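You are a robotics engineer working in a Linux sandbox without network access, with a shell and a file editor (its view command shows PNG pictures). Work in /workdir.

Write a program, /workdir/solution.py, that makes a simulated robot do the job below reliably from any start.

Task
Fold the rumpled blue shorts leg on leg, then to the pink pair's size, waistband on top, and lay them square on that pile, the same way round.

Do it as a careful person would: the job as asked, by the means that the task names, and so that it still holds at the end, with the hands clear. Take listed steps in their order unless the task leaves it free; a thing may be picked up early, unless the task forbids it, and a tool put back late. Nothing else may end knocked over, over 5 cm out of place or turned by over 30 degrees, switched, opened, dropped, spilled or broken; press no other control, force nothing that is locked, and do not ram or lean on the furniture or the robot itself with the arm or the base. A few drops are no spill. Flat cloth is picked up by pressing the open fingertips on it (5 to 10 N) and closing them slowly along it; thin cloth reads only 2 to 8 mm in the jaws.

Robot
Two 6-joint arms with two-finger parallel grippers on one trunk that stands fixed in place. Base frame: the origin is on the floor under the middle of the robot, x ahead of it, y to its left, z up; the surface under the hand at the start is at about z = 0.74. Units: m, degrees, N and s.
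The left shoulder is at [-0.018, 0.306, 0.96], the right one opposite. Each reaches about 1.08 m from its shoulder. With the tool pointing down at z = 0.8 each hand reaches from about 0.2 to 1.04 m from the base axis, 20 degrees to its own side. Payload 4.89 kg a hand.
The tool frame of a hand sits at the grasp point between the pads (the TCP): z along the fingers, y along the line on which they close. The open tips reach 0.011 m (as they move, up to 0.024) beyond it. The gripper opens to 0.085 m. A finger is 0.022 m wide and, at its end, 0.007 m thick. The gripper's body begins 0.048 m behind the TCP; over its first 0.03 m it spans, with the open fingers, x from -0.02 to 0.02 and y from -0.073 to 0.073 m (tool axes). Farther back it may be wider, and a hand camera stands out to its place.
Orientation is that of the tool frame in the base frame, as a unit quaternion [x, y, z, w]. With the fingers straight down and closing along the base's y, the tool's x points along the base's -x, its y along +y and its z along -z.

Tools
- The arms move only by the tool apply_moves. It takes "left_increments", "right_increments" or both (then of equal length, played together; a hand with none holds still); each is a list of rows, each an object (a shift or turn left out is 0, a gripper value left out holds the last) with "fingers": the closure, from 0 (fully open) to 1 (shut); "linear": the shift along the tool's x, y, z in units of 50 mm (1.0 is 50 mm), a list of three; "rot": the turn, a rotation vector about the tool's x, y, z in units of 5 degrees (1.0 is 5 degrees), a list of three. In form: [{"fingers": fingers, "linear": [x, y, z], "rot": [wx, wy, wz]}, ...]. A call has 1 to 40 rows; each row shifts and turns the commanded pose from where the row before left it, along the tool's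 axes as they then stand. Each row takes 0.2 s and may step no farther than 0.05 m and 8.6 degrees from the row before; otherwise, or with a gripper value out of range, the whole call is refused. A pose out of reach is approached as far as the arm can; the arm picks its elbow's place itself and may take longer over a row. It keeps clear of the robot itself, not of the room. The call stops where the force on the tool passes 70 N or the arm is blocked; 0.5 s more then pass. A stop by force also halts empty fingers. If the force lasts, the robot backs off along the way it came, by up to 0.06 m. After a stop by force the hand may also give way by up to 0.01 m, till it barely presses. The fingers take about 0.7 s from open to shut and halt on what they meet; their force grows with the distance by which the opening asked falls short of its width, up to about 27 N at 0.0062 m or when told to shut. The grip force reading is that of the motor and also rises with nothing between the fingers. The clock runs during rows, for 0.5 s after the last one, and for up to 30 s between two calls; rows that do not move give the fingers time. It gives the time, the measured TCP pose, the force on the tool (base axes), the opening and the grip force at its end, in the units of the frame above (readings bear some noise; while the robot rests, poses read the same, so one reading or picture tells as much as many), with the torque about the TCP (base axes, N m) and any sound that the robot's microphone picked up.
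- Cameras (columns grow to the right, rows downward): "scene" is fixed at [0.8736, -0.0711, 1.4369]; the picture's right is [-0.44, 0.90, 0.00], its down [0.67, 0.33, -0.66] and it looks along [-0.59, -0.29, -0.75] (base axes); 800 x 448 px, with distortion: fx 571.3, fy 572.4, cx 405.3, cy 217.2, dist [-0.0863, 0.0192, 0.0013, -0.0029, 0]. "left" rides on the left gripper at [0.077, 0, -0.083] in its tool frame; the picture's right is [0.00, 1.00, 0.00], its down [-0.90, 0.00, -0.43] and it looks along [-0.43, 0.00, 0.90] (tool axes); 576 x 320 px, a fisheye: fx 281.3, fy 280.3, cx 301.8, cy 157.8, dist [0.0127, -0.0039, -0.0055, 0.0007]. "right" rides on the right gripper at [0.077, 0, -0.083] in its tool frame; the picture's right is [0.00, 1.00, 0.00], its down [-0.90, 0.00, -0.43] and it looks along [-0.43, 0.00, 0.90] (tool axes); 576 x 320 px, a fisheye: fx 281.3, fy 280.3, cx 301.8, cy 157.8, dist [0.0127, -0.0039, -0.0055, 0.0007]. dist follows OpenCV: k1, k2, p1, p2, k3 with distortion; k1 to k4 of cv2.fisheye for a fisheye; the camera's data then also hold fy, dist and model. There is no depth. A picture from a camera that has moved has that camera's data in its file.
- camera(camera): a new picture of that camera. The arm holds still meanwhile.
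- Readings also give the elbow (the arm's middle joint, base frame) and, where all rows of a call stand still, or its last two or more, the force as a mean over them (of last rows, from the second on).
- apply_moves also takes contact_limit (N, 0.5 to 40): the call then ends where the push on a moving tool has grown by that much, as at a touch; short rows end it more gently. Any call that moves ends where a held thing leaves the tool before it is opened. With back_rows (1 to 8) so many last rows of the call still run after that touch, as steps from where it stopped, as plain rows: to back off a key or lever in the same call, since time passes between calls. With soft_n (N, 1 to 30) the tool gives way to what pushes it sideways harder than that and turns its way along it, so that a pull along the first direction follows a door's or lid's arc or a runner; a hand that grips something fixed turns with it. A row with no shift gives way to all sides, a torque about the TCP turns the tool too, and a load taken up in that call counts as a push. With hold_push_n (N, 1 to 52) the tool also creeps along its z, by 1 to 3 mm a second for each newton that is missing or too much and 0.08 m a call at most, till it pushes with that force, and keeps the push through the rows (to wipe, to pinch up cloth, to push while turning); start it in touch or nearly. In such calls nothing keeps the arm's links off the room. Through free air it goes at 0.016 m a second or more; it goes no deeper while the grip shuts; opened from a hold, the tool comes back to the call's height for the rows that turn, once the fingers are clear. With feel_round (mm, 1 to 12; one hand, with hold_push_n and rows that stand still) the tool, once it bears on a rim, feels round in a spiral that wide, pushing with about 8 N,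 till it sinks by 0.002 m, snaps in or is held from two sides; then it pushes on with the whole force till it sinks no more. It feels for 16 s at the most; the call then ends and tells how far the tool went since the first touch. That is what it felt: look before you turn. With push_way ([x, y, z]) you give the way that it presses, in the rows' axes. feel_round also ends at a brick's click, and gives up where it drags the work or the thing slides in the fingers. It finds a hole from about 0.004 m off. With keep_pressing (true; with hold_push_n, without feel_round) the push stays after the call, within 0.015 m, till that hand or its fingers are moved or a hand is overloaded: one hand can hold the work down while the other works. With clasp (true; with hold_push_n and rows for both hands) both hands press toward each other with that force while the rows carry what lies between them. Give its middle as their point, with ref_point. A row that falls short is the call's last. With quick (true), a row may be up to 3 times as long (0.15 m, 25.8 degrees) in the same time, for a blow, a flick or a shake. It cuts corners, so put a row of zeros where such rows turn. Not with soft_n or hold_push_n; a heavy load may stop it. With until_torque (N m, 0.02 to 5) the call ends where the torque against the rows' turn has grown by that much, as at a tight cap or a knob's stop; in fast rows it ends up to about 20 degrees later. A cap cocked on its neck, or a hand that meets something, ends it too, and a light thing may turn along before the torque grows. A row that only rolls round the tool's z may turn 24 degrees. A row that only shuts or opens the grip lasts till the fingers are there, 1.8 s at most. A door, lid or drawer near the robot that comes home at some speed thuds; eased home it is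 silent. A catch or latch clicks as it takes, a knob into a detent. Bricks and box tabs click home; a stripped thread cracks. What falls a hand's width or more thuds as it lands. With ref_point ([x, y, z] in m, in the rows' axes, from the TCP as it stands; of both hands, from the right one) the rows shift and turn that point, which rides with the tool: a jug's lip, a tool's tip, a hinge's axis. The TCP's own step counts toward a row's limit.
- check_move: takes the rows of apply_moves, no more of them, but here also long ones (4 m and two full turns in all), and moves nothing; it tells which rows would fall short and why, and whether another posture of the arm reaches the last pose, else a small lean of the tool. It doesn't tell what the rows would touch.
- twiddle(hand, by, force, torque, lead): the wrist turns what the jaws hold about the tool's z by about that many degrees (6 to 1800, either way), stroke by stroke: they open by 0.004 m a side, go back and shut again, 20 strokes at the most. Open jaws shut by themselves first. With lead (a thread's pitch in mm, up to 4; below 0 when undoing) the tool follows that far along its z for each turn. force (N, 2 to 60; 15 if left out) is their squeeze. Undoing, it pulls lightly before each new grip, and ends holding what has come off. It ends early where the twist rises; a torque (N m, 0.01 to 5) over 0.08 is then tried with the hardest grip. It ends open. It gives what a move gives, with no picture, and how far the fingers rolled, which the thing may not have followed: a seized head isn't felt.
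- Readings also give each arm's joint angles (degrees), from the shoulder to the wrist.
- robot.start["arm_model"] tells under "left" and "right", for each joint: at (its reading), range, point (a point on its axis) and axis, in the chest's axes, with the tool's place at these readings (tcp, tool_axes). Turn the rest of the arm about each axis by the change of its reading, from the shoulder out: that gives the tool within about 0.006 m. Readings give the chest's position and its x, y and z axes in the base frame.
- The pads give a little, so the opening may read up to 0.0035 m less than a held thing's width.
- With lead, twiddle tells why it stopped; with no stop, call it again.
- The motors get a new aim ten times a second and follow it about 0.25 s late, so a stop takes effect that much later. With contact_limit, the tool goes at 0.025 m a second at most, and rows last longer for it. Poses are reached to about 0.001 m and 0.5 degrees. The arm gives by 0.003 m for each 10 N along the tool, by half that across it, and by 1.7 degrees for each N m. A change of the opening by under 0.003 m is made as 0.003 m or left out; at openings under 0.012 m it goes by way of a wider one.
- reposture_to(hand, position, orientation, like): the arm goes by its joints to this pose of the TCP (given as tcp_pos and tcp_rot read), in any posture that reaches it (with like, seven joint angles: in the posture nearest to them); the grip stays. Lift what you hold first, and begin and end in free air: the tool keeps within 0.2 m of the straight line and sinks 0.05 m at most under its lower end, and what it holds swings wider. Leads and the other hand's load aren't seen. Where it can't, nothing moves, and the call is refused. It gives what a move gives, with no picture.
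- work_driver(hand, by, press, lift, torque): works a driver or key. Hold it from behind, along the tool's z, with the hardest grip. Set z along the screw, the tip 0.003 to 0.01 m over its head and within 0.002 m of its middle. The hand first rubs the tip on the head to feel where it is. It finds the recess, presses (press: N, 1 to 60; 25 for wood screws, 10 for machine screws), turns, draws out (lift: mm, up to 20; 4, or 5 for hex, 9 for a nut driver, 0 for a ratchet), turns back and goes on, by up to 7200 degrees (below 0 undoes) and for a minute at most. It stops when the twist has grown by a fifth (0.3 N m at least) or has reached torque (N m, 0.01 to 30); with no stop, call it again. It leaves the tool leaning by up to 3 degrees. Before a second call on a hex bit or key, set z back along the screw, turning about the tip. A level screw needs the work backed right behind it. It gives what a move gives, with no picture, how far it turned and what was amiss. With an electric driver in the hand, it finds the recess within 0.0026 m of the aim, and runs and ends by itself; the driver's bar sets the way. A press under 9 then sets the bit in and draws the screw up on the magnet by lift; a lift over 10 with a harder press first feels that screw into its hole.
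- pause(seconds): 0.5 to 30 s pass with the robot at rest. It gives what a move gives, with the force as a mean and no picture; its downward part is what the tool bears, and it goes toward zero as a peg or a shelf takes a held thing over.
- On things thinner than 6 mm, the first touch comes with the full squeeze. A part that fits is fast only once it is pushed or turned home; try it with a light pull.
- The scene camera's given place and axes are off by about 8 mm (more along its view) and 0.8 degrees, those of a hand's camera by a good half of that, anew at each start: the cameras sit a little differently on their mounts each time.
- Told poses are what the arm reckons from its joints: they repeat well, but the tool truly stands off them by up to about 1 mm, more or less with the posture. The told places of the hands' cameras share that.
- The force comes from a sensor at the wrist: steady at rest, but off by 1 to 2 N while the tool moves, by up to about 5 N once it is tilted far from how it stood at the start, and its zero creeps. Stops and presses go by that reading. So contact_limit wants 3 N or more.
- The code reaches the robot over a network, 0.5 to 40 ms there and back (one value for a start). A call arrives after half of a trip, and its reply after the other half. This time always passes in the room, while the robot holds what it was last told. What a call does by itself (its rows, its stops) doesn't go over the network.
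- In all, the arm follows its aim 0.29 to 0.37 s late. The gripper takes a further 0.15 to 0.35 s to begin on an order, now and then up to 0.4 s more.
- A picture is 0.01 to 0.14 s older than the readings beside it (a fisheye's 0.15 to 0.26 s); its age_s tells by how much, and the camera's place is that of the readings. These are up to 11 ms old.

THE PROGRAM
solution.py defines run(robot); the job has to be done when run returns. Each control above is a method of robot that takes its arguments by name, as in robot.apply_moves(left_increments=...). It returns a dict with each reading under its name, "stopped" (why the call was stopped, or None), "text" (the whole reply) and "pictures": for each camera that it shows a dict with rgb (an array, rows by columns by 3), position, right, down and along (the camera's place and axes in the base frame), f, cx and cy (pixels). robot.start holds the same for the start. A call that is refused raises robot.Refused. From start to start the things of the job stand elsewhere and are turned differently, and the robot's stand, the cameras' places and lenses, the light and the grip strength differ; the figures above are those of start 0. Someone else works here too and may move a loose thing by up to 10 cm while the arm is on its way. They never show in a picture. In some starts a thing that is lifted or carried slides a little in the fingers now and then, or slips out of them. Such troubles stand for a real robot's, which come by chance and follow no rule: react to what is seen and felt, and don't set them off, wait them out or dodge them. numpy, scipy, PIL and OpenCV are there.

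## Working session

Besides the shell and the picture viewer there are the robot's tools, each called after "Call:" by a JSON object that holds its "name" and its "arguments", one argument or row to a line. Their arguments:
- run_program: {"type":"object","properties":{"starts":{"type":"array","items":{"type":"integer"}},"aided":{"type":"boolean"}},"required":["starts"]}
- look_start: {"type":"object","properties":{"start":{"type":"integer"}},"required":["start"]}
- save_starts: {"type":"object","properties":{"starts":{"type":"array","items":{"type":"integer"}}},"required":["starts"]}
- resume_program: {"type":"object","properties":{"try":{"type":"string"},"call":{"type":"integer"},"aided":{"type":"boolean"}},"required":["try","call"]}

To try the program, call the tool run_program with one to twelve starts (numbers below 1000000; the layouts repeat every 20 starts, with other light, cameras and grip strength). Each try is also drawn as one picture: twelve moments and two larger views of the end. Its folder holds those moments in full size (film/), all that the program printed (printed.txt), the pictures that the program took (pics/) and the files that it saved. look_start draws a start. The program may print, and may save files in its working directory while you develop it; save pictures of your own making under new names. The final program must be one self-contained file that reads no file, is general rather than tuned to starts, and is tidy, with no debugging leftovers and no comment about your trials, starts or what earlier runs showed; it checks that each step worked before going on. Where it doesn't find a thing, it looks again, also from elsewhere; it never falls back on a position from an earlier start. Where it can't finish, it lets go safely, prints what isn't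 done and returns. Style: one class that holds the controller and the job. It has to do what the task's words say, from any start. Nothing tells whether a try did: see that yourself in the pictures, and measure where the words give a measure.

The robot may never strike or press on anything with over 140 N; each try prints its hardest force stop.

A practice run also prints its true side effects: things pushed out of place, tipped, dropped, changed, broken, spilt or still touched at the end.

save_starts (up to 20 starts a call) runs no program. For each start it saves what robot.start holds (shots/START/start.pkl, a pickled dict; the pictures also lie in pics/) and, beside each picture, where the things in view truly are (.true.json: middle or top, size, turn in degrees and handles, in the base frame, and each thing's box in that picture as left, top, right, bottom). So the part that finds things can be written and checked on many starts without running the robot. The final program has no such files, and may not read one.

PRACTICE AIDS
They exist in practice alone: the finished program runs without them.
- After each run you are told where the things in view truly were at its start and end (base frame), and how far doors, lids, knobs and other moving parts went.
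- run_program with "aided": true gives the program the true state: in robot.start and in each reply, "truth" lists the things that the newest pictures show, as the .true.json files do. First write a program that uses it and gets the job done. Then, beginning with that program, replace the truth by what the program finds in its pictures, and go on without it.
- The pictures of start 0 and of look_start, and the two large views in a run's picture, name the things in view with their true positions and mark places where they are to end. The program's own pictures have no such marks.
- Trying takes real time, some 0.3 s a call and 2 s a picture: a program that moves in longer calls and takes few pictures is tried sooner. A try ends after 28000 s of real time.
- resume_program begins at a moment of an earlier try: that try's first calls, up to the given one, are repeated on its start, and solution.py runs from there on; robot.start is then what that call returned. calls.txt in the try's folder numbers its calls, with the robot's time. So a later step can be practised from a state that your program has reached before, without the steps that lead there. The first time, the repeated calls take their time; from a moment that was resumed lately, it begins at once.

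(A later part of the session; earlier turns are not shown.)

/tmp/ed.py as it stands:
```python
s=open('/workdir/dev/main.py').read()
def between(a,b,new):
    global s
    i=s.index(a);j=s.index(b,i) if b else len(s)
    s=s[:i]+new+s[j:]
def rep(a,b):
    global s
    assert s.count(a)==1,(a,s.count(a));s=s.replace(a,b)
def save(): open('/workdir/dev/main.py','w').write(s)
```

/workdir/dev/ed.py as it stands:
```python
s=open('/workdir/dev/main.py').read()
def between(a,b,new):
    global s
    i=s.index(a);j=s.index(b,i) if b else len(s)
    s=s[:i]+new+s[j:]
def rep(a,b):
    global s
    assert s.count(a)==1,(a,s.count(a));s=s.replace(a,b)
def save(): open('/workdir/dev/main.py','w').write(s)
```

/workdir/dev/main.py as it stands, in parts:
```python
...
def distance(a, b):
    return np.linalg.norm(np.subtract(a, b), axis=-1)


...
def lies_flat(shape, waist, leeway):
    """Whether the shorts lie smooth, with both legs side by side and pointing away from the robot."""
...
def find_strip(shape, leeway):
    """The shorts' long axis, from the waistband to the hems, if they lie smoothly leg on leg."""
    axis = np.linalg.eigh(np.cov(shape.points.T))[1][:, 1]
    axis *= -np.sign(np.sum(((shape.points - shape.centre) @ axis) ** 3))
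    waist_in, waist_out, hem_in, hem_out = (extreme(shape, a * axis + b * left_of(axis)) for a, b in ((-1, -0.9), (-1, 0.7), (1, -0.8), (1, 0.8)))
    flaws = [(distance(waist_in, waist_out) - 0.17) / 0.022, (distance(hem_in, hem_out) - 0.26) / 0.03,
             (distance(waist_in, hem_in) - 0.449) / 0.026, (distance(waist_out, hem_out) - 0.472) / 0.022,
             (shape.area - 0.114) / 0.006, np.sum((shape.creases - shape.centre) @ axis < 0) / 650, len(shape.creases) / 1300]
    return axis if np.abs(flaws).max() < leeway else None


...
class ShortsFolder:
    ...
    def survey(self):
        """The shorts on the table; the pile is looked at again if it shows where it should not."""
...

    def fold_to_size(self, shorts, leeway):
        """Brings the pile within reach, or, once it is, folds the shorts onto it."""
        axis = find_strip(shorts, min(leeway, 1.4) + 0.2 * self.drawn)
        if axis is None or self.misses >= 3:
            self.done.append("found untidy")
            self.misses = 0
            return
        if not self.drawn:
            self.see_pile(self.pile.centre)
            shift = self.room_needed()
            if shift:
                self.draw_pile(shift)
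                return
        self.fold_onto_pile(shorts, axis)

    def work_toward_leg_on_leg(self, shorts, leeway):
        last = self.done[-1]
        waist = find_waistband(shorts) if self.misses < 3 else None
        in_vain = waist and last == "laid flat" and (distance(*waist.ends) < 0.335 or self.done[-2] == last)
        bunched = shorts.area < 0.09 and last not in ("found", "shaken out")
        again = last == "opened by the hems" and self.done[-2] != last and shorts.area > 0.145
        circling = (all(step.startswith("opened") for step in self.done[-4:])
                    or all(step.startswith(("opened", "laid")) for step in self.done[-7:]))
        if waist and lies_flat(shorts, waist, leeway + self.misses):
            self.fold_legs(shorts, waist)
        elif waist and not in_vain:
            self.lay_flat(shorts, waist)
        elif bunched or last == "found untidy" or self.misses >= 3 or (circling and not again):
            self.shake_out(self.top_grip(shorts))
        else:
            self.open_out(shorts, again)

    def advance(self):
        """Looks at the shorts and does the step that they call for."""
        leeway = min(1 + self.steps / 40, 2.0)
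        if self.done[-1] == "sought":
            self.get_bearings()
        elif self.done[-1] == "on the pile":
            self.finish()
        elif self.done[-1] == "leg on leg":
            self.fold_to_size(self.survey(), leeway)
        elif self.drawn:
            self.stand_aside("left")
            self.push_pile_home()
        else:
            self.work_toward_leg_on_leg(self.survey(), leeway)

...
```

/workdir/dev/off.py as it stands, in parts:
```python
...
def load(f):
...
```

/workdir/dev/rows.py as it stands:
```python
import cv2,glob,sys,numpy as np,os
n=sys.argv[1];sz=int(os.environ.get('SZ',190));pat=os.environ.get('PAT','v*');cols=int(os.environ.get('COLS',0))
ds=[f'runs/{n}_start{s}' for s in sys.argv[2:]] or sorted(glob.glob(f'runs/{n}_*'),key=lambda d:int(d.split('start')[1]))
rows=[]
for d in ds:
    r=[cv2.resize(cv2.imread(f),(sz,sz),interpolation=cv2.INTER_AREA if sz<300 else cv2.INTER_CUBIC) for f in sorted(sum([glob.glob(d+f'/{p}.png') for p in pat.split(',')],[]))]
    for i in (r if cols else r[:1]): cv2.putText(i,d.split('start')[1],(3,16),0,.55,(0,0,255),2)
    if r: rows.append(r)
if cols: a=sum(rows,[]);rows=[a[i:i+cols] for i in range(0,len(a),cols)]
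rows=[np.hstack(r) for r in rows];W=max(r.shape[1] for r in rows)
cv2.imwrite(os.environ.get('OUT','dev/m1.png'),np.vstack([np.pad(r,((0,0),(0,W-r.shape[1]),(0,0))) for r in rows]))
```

View /workdir/dev/m1.png

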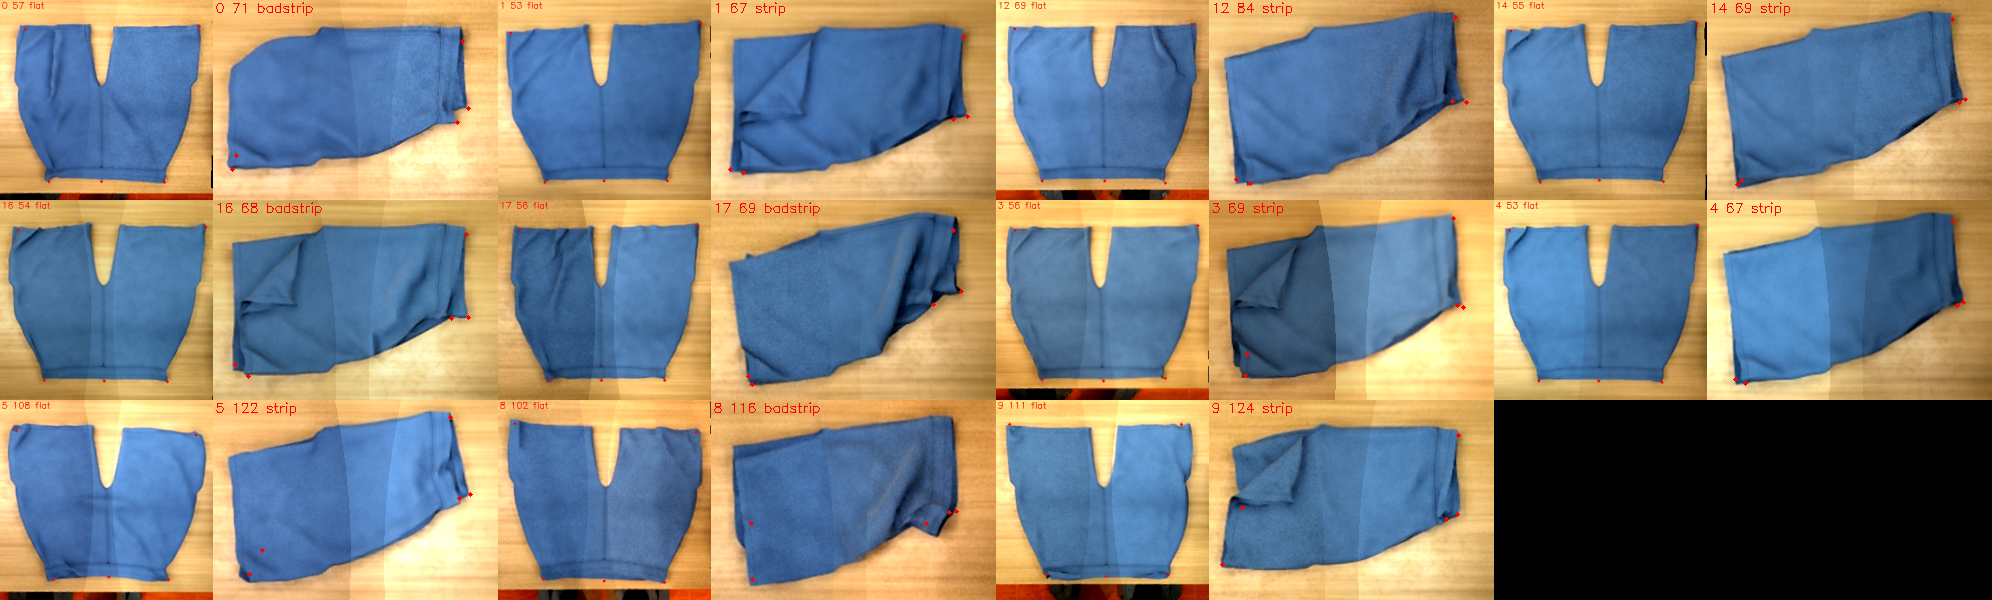

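```bash
cd /workdir && PAT='v*end' COLS=6 SZ=280 python3 dev/rows.py 042; python3 dev/pk.py 042 | tail -30; cat dev/sp2.py | head -40
```

```text
                  left near/mid/far | far left/mid/right | near l/m/r | right near/mid/far | hem | ripple | top  WW  HH
042_0     100 0.55   0  -8  -8 |  -8  -4   0 |  -2   2   2 | -12  -8  -2 | -74 | 0.017 | 0.816 [27. 30.] [-21.  10.]
042_1      82 0.61  -4   0  10 | -12 -10  -2 |  -6  -2   2 |  -4   6   8 | -70 | 0.013 | 0.808 [7. 3.] [-44.  -3.]
042_12    102 0.73  -6   2  14 |  -6  -6   2 |   6  -0  -2 |  -4  -2  -4 | -54 | 0.012 | 0.814 [  6. -12.] [-51. -19.]
042_14     84 0.40   0  -4   6 |  -6  -4  -2 |  -6   2  -0 | -10  -6  -2 | -68 | 0.011 | 0.813 [ 9. -9.] [-41.  -5.]
042_16     95 0.87  -6   4  16 | -10  -6   2 |  -0  -0   2 |  -2   4  -2 | -60 | 0.012 | 0.807 [4. 6.] [-56. -14.]
042_17     85 0.53  -4   0   0 |  -2  -2   4 |   4  -0   2 |  -4  -6  -8 | -72 | 0.012 | 0.815 [17. 25.] [-22.  -8.]
042_3      97 0.45  -6  -4   6 |   0   2   6 |  -4  -2  -2 |  -6  -2  -6 | -84 | 0.014 | 0.811 [ 14. -14.] [-30.  -2.]
042_4      83 0.47  -6  -4   6 | -10  -8  -4 |   2  -2  -2 |  -2  -6  -2 | -76 | 0.015 | 0.808 [ 4. -3.] [-42.   6.]
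import sys,pickle,re;sys.path.insert(0,'/workdir/dev')
from off import *
np.set_printoptions(linewidth=200,suppress=True)
out_=[]
for run in sys.argv[1:]:
  R=pickle.load(open(f'/tmp/db{run}.pkl','rb'))
  for prev,(d,n,tag,s,T) in zip(R,R[1:]):
    if 'strip' in tag and 'strip' not in prev[2]:
        shape=s;axis=np.linalg.eigh(np.cov(shape.points.T))[1][:,1];axis*=-np.sign(np.sum(((shape.points-shape.centre)@axis)**3))
        wi,wo,hi,ho=(M.extreme(shape,a*axis+b*M.left_of(axis)) for a,b in ((-1,-.9),(-1,.7),(1,-.8),(1,.8)))
        cr=shape.creases if np.ndim(shape.creases)==2 else np.zeros((0,2))
        D=M.distance;down=M.toward(M.heading(axis)-15.5);out=M.left_of(down);al=s.outline@down;ac=s.outline@out
        fold=np.percentile(al,1)+.261;a=ac[np.abs(al-fold)<.012];inner,outer=a[a<a.mean()].mean(),a[a>a.mean()].mean()
        L=re.split('-> (?:heap|waist|flat)',open('runs/'+d+'/log.txt').read().split(f'[{n}] camera')[1])[0]
        P=re.findall(r'PACKET (\S+) \S+ (\[.*?\]) size (\[.*?\])',L)
        t=prev[4][0];f=prev[3]
        if t is None: continue
        tuck=[round(D(f.outline,p[:2]).min()*1000) for p in sorted(t[:2],key=lambda p:-p[1])]
        side='F' if t[2,1]>t[3,1] else 'B'
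        out_.append((side,d[:3],d[9:].rjust(3),str(n).rjust(3),tag[:3],f'{f.area:.3f} c{len(f.creases)*.04:3.0f}',tuck,'HH %.0f'%(1e3*D(t[0],t[1])),'edge %.0f'%((f.outline[:,0].min()-pile(d)[0]+.222)*1e3),(np.array([D(wi,wo),D(hi,ho),s.area])*1000).round().astype(int),np.sum((cr-s.centre)@axis<0),'| w %.0f n %.0f H %.0f'%((outer-inner)*1e3,(wi@out-inner)*1e3,(ac.max()-inner)*1e3),*(P[0] if P else '')))
for o in sorted(out_,key=lambda o:o[:3]): print(*o)
```

View /workdir/dev/m1.png

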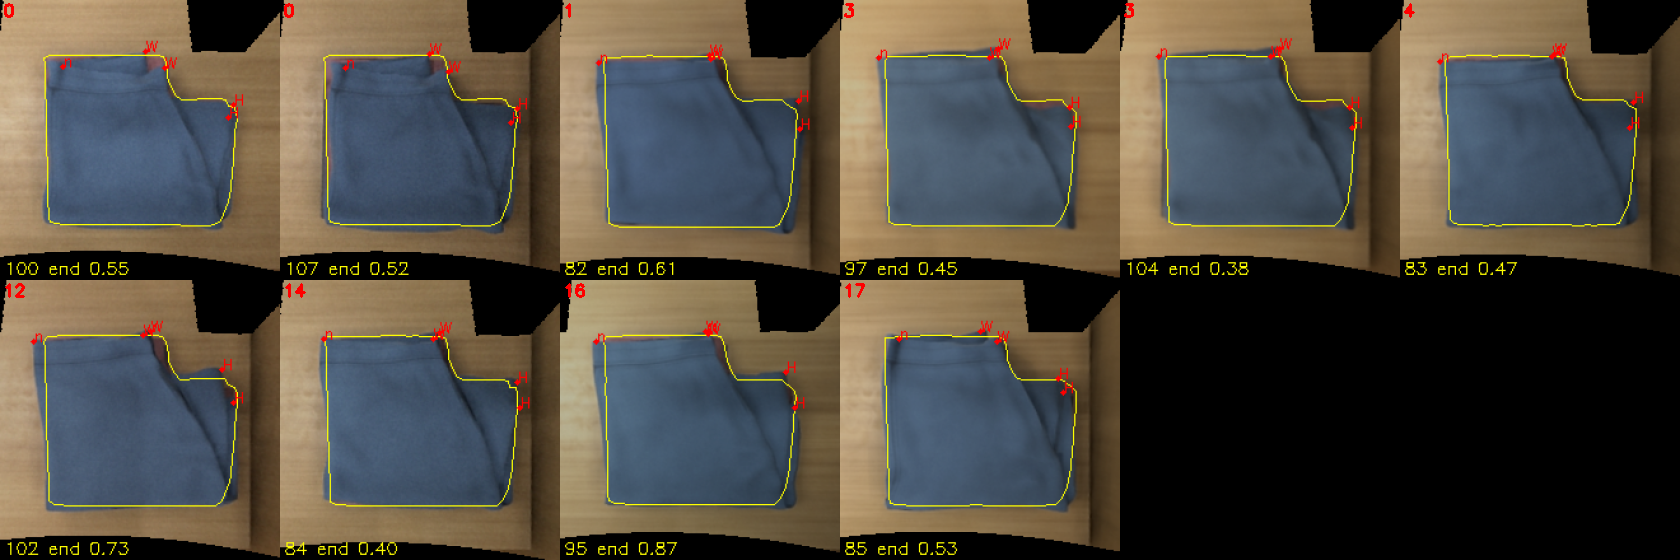

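```bash
cd /workdir && for r in 038 039 041; do python3 dev/pk.py $r | tail -n +2; done; grep -n "span / 2 + 0.0" dev/main_039.py dev/main_041.py dev/main.py; ls /tmp/db*.pkl; python3 dev/sp2.py 039 041
```

```text
039_125    93 0.48  -6  -4  -2 |   0   4   8 |  -6  -6  -2 |  -0   2  -0 | -70 | 0.015 | 0.812 [20. 25.] [-25.  -3.]
039_80    100 0.56   2  -2   4 |  -8  -4   8 |  -4  -4   2 |  -8  -6   2 | -62 | 0.018 | 0.807 [28. 35.] [-20.   2.]
041_102    84 0.73  -2 -12 -12 |   2  -2  -4 |  -2   2   6 |  -4   6  18 | -76 | 0.016 | 0.816 [ -2. -14.] [20. 35.]
041_103    96 0.48   2   0  -4 |   0  -2   0 |  -0   2   2 |  -8  -2   4 | -80 | 0.015 | 0.813 [-21. -33.] [ 5. 27.]
041_105    96 0.67  -4 -18 -18 |  -4   2   8 |  -6  -0  -2 | -12   6  12 | -78 | 0.016 | 0.818 [46. 25.] [-46.  30.]
041_106    85 0.63 -10 -15  -4 |  -7  -6  -8 |   1   1  -4 |  -8  -1  -2 | -76 | 0.013 | 0.815 [-16.  -8.] [24. 18.]
041_110    84 1.06  -2  -2   8 |  -4   2   6 |   2   2  -2 |  -2  12  18 | -66 | 0.020 | 0.809 [-15. -24.] [24. 35.]
041_113    87 0.55  -8   0   6 |  -4  -2   4 |  -2  -2  -2 | -14  -6   4 | -76 | 0.018 | 0.814 [-18. -25.] [-11.  24.]
041_116   147 1.27   6   4   4 |  -8   2  -2 |  -0  -0  -0 | -24 -14 -12 | -70 | 0.009 | 0.82 [-35. -47.] [25.  0.]
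041_116   260 1.24   6  -1   2 | -14  -8   1 |   0   3   6 | -15 -13 -16 | -78 | 0.014 | 0.817 [25. 15.] [ 7. -3.]
041_118    94 0.50  -2  -8 -14 |   4   0  -6 |  -0  -0   2 |  -8  -0  -2 | -66 | 0.014 | 0.813 [-17. -19.] [19. 28.]
041_119   111 0.60   0  -2  -4 |  -6  -6   0 |   2   4   6 | -14  -8  -2 | -70 | 0.013 | 0.804 [-24. -33.] [ 4. 24.]
dev/main_039.py:746:        fold = centre - (length / 2 - 0.022) * self.pile.up + (span / 2 + 0.039 - width / 2) * self.pile.out
dev/main_041.py:745:        fold = centre - (length / 2 - 0.022) * self.pile.up + (span / 2 + 0.039 - 0.004 * self.drawn - width / 2) * self.pile.out
dev/main.py:753:        fold = centre - (length / 2 - 0.022) * self.pile.up + (span / 2 + 0.036 - width / 2) * self.pile.out
/tmp/db.pkl
/tmp/db030.pkl
/tmp/db031.pkl
/tmp/db032.pkl
/tmp/db033.pkl
/tmp/db034.pkl
/tmp/db035.pkl
/tmp/db036.pkl
/tmp/db037.pkl
/tmp/db039.pkl
/tmp/db040.pkl
/tmp/db041.pkl
/tmp/db042.pkl
B 039  80  73 str 0.105 c 32 [2, 1] HH 550 edge 242 [160 247 113] 135 | w 262 n -11 H 288 0.56 [8. 6. 8. 6.] [0.286 0.312]
B 039 125  65 str 0.221 c  9 [2, 3] HH 548 edge 22 [168 258 115] 68 | w 273 n -14 H 290 0.48 [-2. -0.  8.  2.] [0.276 0.306]
B 041 100 141 bad 0.221 c 10 [6, 2] HH 576 edge 4 [163 251 113] 1046 | w 266 n -2 H 292
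B 041 105  68 str 0.222 c 10 [1, 2] HH 557 edge 24 [171 250 110] 68 | w 271 n 3 H 298 0.67 [ 6. -4. 12. 12.] [0.288 0.31 ]
B 041 114 240 bad 0.217 c 16 [10, 3] HH 529 edge 86 [154 281 113] 1344 | w 281 n 15 H 310
B 041 116 233 str 0.211 c  5 [3, 15] HH 516 edge 88 [159 228 110] 68 | w 260 n -18 H 281 1.24 [  6.   5.   1. -12.] [0.275 0.295]
F 039 198 127 str 0.209 c 17 [4, 15] HH 486 edge 0 [172 242 113] 121 | w 273 n 0 H 294
F 041 102  68 str 0.222 c  7 [3, 3] HH 569 edge 38 [163 280 116] 64 | w 267 n -4 H 304 0.73 [12. -2.  2. 18.] [0.282 0.32 ]
F 041 103  68 str 0.220 c 17 [1, 1] HH 558 edge 16 [163 249 116] 179 | w 272 n -4 H 296 0.48 [2. 2. 4. 4.] [0.274 0.306]
F 041 106  69 str 0.222 c 23 [4, 3] HH 532 edge 96 [161 259 115] 138 | w 268 n 1 H 298 0.63 [ 4. -4. -5. -1.] [0.269 0.297]
F 041 110  67 str 0.225 c  4 [1, 1] HH 569 edge -2 [165 271 117] 208 | w 268 n -7 H 298 1.06 [ 4.  8.  6. 18.] [0.276 0.328]
F 041 113  70 str 0.219 c  4 [1, 1] HH 542 edge 48 [158 252 115] 60 | w 263 n -6 H 292 0.55 [-0.  8.  4.  6.] [0.27  0.316]
F 041 116 119 str 0.213 c 14 [0, 6] HH 567 edge 86 [182 234 111] 10 | w 257 n -5 H 281 1.27 [  2.   8.   4. -12.] [0.274 0.296]
F 041 118  66 str 0.219 c 17 [0, 0] HH 550 edge 0 [170 261 114] 330 | w 273 n 7 H 301 0.50 [ 6. -2.  4. -0.] [0.278 0.302]
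F 041 119  84 str 0.222 c  2 [4, 9] HH 568 edge 50 [146 257 117] 56 | w 268 n -3 H 295 0.60 [ 8. -0.  0. -2.] [0.274 0.298]
```

```bash
cd /workdir && cat dev/build.sh dev/bx.sh; cat dev/off.py | head -60; ls dev
```

```text
cd /workdir; (cat dev/main.py dev/spy.py; echo "STEPS_DEV=${1:-12}"; cat dev/t_dev.py) > solution.py
cd /workdir; (cat dev/main.py dev/spy.py; echo "STEPS_DEV=12;SEED=${2:-0}"; cat dev/t_dev.py dev/$1.py) > solution.py
"""offline: load run pictures as main.py picture objects"""
import sys,json,glob,re,ast,cv2,numpy as np
sys.path.insert(0,'/workdir/dev')
import main as M
from types import SimpleNamespace as NS
from scipy.spatial.transform import Rotation as Rot
def mounts(d):
    for l in open(d+'/log.txt'):
        if l.startswith("  # {'left'"): return {h:np.array(v)/1000 for h,v in ast.literal_eval(l[4:]).items()}
    return {h:np.zeros(7) for h in M.HANDS}
def load(f):
    p=NS(**json.load(open(f[:-4]+'.json')));p.rgb=cv2.imread(f)[:,:,::-1].copy()
    m=mounts(f.split('/pics')[0])['left' if 'left' in f else 'right']
    told=np.column_stack([p.right,p.down,p.along])
    C=np.array([[0,-.9,-.43],[1,0,0],[0,-.43,.9]]);C/=np.linalg.norm(C,axis=0)
    R=told@C.T;tip=np.array(p.position)-R@M.CAMERA
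    _,_,z,w=Rot.from_matrix(R*[-1,1,-1]).as_quat()
    pose=np.array([*tip,2*M.heading((w,z)),*M.unit(R[:2,2])*np.degrees(np.arccos(min(-R[2,2],1)))])
    p.axes=told;p.position=np.array(p.position);p.free=M.past_fingers(p,pose)
    return M.trued(p,np.r_[m,0][:7])
def pics(d): return [f for f in sorted(glob.glob(d+'/pics/*.png')) if 'scene' not in f and '/000_' not in f]
def crop(a,c,r):
    i=((np.array(c)-M.GRID[0,0])/M.CELL).round().astype(int);n=int(r/M.CELL)
    a=np.pad(a,[(300,300),(300,300)]+[(0,0)]*(a.ndim-2))
    return a[i[0]+300-n:i[0]+300+n,i[1]+300-n:i[1]+300+n][::-1,::-1]
PILES={0:(.522,-.766),1:(.422,-.566),4:(.422,-.566),17:(.422,-.566),2:(.472,-.566),3:(.522,-.666),5:(.572,-.716),6:(.422,-.366),7:(.622,-.466),8:(.622,-.466),9:(.572,-.416),10:(.572,-.416),11:(.572,-.666),12:(.522,-.466),15:(.522,-.466),13:(.472,-.416),14:(.422,-.616),16:(.422,-.666),18:(.722,-.466),19:(.472,-.666)}
def pile(d): return np.array(PILES[int(d.split('start')[1].split('_')[0])%20])
def surveys(d):
    """(call number, tag, files) for each shown view"""
    P=pics(d);calls=[int(l[1:l.index(']')]) for l in open(d+'/log.txt') if '] camera' in l and 'scene' not in l]
    F=dict(zip(calls,P))
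    for f in sorted(glob.glob(d+'/v*.png')):
        n=int(f.split('/v')[-1][:3]);yield n,f.split('_')[-1][:-4],[F[k] for k in (n-1,n) if k in F]
def truths(d):
    T={};n=0
    for l in open(d+'/log.txt'):
        if l.startswith('['): n=int(re.match(r'\[(\d+)',l)[1])
        if l.startswith('    T'):
            m=re.match(r'    T (\[\[.*?\]\]) (\[.*?\]) (\S+) top (\S+)',l);T[n]=(np.array(eval(m[1])+[eval(m[2])]),float(m[4]))
    return T
build.sh
bx.sh
cdb.py
core.py
dbg.py
e1.py
e10.py
e2.py
e3.py
e4.py
e5.py
e6.py
e7.py
e8.py
e9.py
ed.py
fake.py
fitpair.py
folds.py
geo.py
hang.py
hh.py
holds.py
j1.py
j2.py
j3.py
j4.py
kin.py
last.py
lib.py
m1.png
m2.png
m3s.py
main.py
main_029.py
main_031.py
main_034.py
main_035.py
main_037.py
main_039.py
main_041.py
mkdb.py
mont.py
o.png
off.py
pk.py
qdb.py
resume_tail.py
rows.py
sp.py
sp2.py
spy.py
st.py
sum.py
sw.py
t1.py
t_all.py
t_bear.py
t_dev.py
t_force.py
t_lay.py
tens.py
v.py
wl.py
x1.py
x2.py
x3.py
x4.py
x5.py
x6.py
zoom.py
```

```bash
cd /workdir && cp dev/main.py dev/main_042.py && python3 - <<'E'
exec(open('/workdir/dev/ed.py').read())
rep('''    flaws = [(distance(waist_in, waist_out) - 0.17) / 0.022, (distance(hem_in, hem_out) - 0.26) / 0.03,
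             (distance(waist_in, hem_in) - 0.449) / 0.026, (distance(waist_out, hem_out) - 0.472) / 0.022,
             (shape.area - 0.114) / 0.006, np.sum((shape.creases - shape.centre) @ axis < 0) / 650, len(shape.creases) / 1300]''',
'''    flaws = [(distance(waist_in, waist_out) - 0.17) / 0.03, (distance(hem_in, hem_out) - 0.26) / 0.04,
             (distance(waist_in, hem_in) - 0.449) / 0.035, (distance(waist_out, hem_out) - 0.472) / 0.028,
             (shape.area - 0.114) / 0.008, np.sum((shape.creases - shape.centre) @ axis < 0) / 1200, len(shape.creases) / 2000]''')
rep("def fold_to_size(self, shorts, leeway):","def fold_to_size(self, shorts):")
rep("find_strip(shorts, min(leeway, 1.4) + 0.2 * self.drawn)","find_strip(shorts, 1.15 if self.drawn else 1.0)")
rep("self.fold_to_size(self.survey(), leeway)","self.fold_to_size(self.survey())")
rep("def work_toward_leg_on_leg(self, shorts, leeway):\n        last = self.done[-1]\n","def work_toward_leg_on_leg(self, shorts):\n        \"\"\"Folds the legs together once the shorts lie flat; until then, spreads them by the best hold that shows.\"\"\"\n        last = self.done[-1]\n        leeway = min(1 + self.steps / 40, 2.0) + self.misses\n")
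rep("lies_flat(shorts, waist, leeway + self.misses)","lies_flat(shorts, waist, leeway)")
rep("self.work_toward_leg_on_leg(self.survey(), leeway)","self.work_toward_leg_on_leg(self.survey())")
rep("        leeway = min(1 + self.steps / 40, 2.0)\n        if self.done[-1] == \"sought\":","        if self.done[-1] == \"sought\":")
rep("span / 2 + 0.036 - width / 2","span / 2 + 0.037 - width / 2")
save()
E
cat dev/t_dev.py; diff dev/main_042.py dev/main.py
```

```text
MOST_STEPS=STEPS_DEV
def print(*a,file=None):
    import builtins
    builtins.print(*a,file=file) if file else note('PRINT',*[str(k)[:150] for k in a])
_ut=untidiness
def untidiness(p,pile):
    o=on_pile(pile,p.outline);b=np.array([-o.min(0),o.max(0)])-pile.size/2;u=_ut(p,pile)
    note('PACKET %.2f'%u,'near,left,far,right',(b.ravel()*1000).round(),'size',np.ptp(o,axis=0).round(3),'apart %.4f'%distance(p.outline[:,None],pile.centre+pile.outline).min(1).mean(),'creases %.0f'%(len(p.creases)*.04),'t',SPY.t)
    show(JOB,'end %.2f'%u,None,lines=[(pile.centre+pile.outline)[::5]],box=(pile.centre,.22));return u
class Dev(ShortsFolder):
    def survey(j):
        s=super().survey();v=VIEW;globals()['VIEW']=s.view;w=find_waistband(s);cs=corners(s);st=j.done[-1]=='leg on leg'
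        what=('strip' if find_strip(s,min(1+j.steps/40,1.4)+.2*j.drawn) is not None else 'badstrip') if st else 'flat' if w and lies_flat(s,w,min(1+j.steps/40,2)+j.misses) else 'waist' if w else 'heap'
        note('STATE',j.done[-1],'->',what,'t %.0f'%SPY.t,'area %.3f'%s.area,'creases %.0f'%(len(s.creases)*.04),[int(a) for _,a in cs],w and np.round([distance(*w.ends),distance(w.middle,w.crotch),w.bulge],3),w and ('FRONT' if lies_front_up(s,w) else 'BACK'))
        show(j,what+' %.3f c%.0f '%(s.area,len(s.creases)*.04)+j.done[-1].split()[-1],s,[p for p,_ in cs],[[*w.ends,w.crotch]] if w else [])
        return s
    def get_bearings(j):
        super().get_bearings();r=j.room;c=j.pile.centre
        note('pile',c.round(4),j.pile.size.round(3),round(heading(j.pile.up),1),'room',np.round([r.near-c[0],r.back-c[0],r.side-c[1],r.left-c[1]],3))
        note({h:(m*1000).round(1).tolist() for h,m in j.errors.items()})
    def see_pile(j,a):
        r=super().see_pile(a);note('seen pile',j.pile.centre.round(4),j.pile.size.round(3),round(heading(j.pile.up),1));return r
    def spread(j,*a):
        t=super().spread(*a);note('taut %.3f'%t);return t
def run(robot):
    global JOB
    robot=Spy(robot);JOB=Dev(robot)
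    try: JOB.work()
    except Exception: note(_tb.format_exc())
    note('DONE',JOB.done,'t',robot.t)
310,312c310,312
<     flaws = [(distance(waist_in, waist_out) - 0.17) / 0.022, (distance(hem_in, hem_out) - 0.26) / 0.03,
<              (distance(waist_in, hem_in) - 0.449) / 0.026, (distance(waist_out, hem_out) - 0.472) / 0.022,
<              (shape.area - 0.114) / 0.006, np.sum((shape.creases - shape.centre) @ axis < 0) / 650, len(shape.creases) / 1300]
---
>     flaws = [(distance(waist_in, waist_out) - 0.17) / 0.03, (distance(hem_in, hem_out) - 0.26) / 0.04,
>              (distance(waist_in, hem_in) - 0.449) / 0.035, (distance(waist_out, hem_out) - 0.472) / 0.028,
>              (shape.area - 0.114) / 0.008, np.sum((shape.creases - shape.centre) @ axis < 0) / 1200, len(shape.creases) / 2000]
753c753
<         fold = centre - (length / 2 - 0.022) * self.pile.up + (span / 2 + 0.036 - width / 2) * self.pile.out
---
>         fold = centre - (length / 2 - 0.022) * self.pile.up + (span / 2 + 0.037 - width / 2) * self.pile.out
834c834
<     def fold_to_size(self, shorts, leeway):
---
>     def fold_to_size(self, shorts):
836c836
<         axis = find_strip(shorts, min(leeway, 1.4) + 0.2 * self.drawn)
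---
>         axis = find_strip(shorts, 1.15 if self.drawn else 1.0)
849c849,850
<     def work_toward_leg_on_leg(self, shorts, leeway):
---
>     def work_toward_leg_on_leg(self, shorts):
>         """Folds the legs together once the shorts lie flat; until then, spreads them by the best hold that shows."""
850a852
>         leeway = min(1 + self.steps / 40, 2.0) + self.misses
857c859
<         if waist and lies_flat(shorts, waist, leeway + self.misses):
---
>         if waist and lies_flat(shorts, waist, leeway):
868d869
<         leeway = min(1 + self.steps / 40, 2.0)
874c875
<             self.fold_to_size(self.survey(), leeway)
---
>             self.fold_to_size(self.survey())
879c880
<             self.work_toward_leg_on_leg(self.survey(), leeway)
---
>             self.work_toward_leg_on_leg(self.survey())
```

```bash
cd /workdir && sed -i "s/find_strip(s,min(1+j.steps\/40,1.4)+.2\*j.drawn)/find_strip(s,1+.15*j.drawn)/" dev/t_dev.py && cat dev/mkdb.py && cat > /tmp/g.py <<'E'
import sys,pickle,glob;sys.path.insert(0,'/workdir/dev')
from off import *
ims=[]
for run in '032 033 034 035 036 037 039 041 042'.split():
  R=pickle.load(open(f'/tmp/db{run}.pkl','rb'))
  for prev,(d,n,tag,s,T) in zip(R,R[1:]):
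    if 'badstrip' in tag and 'strip' not in prev[2] and np.ndim(s.creases)==2:
        ok=M.find_strip(s,1.0) is not None
        f=glob.glob(f'runs/{d}/v{n:03d}*')[0];im=cv2.imread(f)
        im=cv2.resize(im,(300,int(300*im.shape[0]/im.shape[1])));im=cv2.resize(im,(300,220))
        cv2.putText(im,f'{d[:3]}_{d[9:]} {"PASS" if ok else "no"}',(4,210),0,.6,(0,0,255) if ok else (0,0,0),2);ims.append((not ok,im))
ims=[i for _,i in sorted(ims,key=lambda a:a[0])]
while len(ims)%6: ims.append(ims[0]*0)
cv2.imwrite('dev/m1.png',np.vstack([np.hstack(ims[i:i+6]) for i in range(0,len(ims),6)]))
E
python3 /tmp/g.py
```

```text
import sys,glob,pickle;sys.path.insert(0,'/workdir/dev')
from off import *
from multiprocessing import Pool
def one(d):
    T=truths(d);R=[]
    for n,tag,F in surveys(d):
        if tag=='end' or len(F)<2: continue
        v=M.top_view([load(f) for f in F],.008);s=M.patch(v.blue)
        if not s: continue
        s.creases=M.creased(v,s);s.rgb=np.clip(crop(v.rgb,s.centre,.36),0,255).astype(np.uint8);del s.mask
        R.append((d[5:],n,tag,s,T.get(n,(None,None))))
    return R
if __name__=='__main__':
    with Pool(2) as p: R=sum(p.map(one,sorted(glob.glob(f'runs/{sys.argv[1]}_*'))),[])
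    pickle.dump(R,open(f'/tmp/db{sys.argv[1]}.pkl','wb'))
```

View /workdir/dev/m1.png

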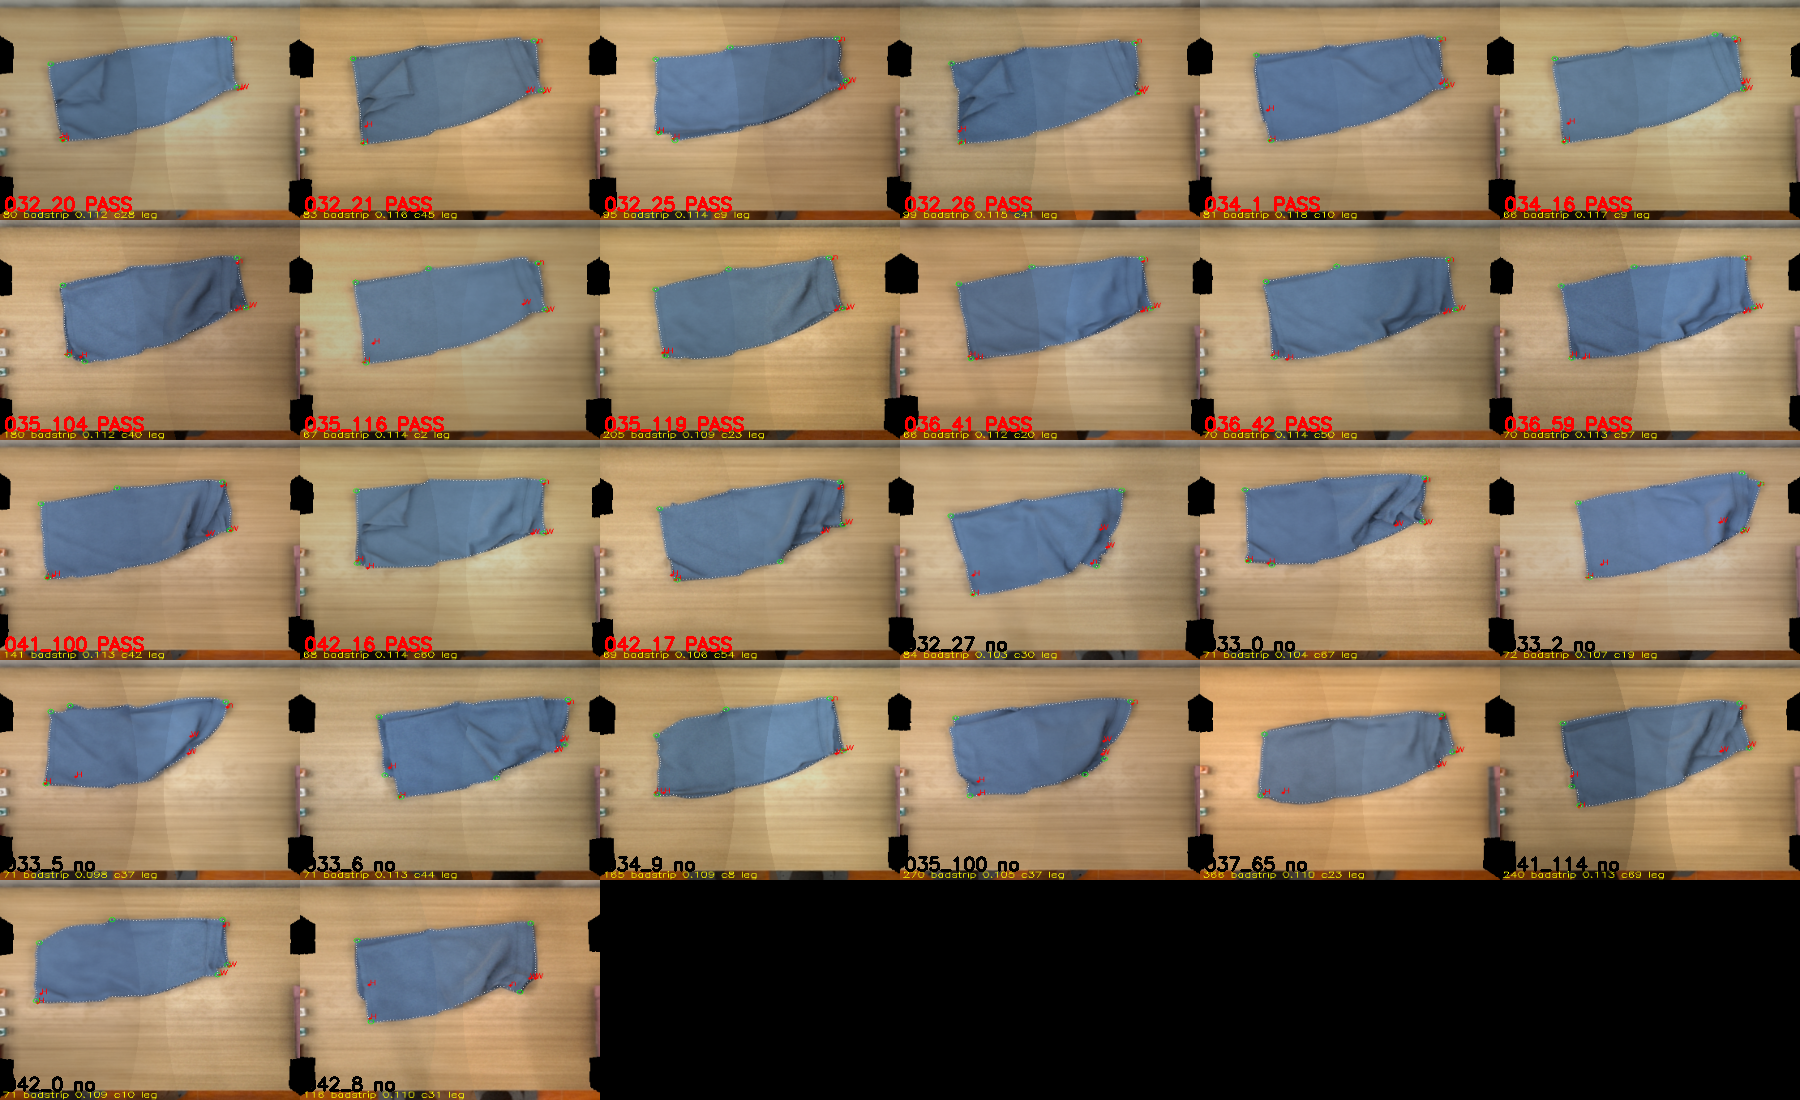

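```bash
cd /workdir && sh dev/build.sh 12 && timeout 500 python3 dev/fake.py 6 2>&1 | tail -8; cp dev/main.py solution.py; python3 -m pyflakes solution.py 2>&1 | head; python3 -c "import ast;ast.parse(open('solution.py').read())"; wc -l solution.py
```

```text
   # taut 0.368
   # STATE laid flat -> flat t 64 area 0.227 creases 0 [116, 100, 117, 118, 90, 115] [0.368 0.296 0.002] BACK
   # STATE leg on leg -> strip t 87 area 0.108 creases 0 [88, 108, 103, 116] None None
   # seen pile [ 0.422 -0.361] [0.272 0.302] -0.0
   # PACKET 0.61 near,left,far,right [-2. -2. -2. -2.] size [0.268 0.298] apart 0.0013 creases 0 t 115.60000000000002
   # PRINT Done: the blue shorts lie neatly folded on the pile.
   # DONE ['sought', 'found', 'opened by the hems', 'laid flat', 'leg on leg', 'on the pile', 'neat'] t 115.60000000000002

python3.13: No module named pyflakes
919 solution.py
```

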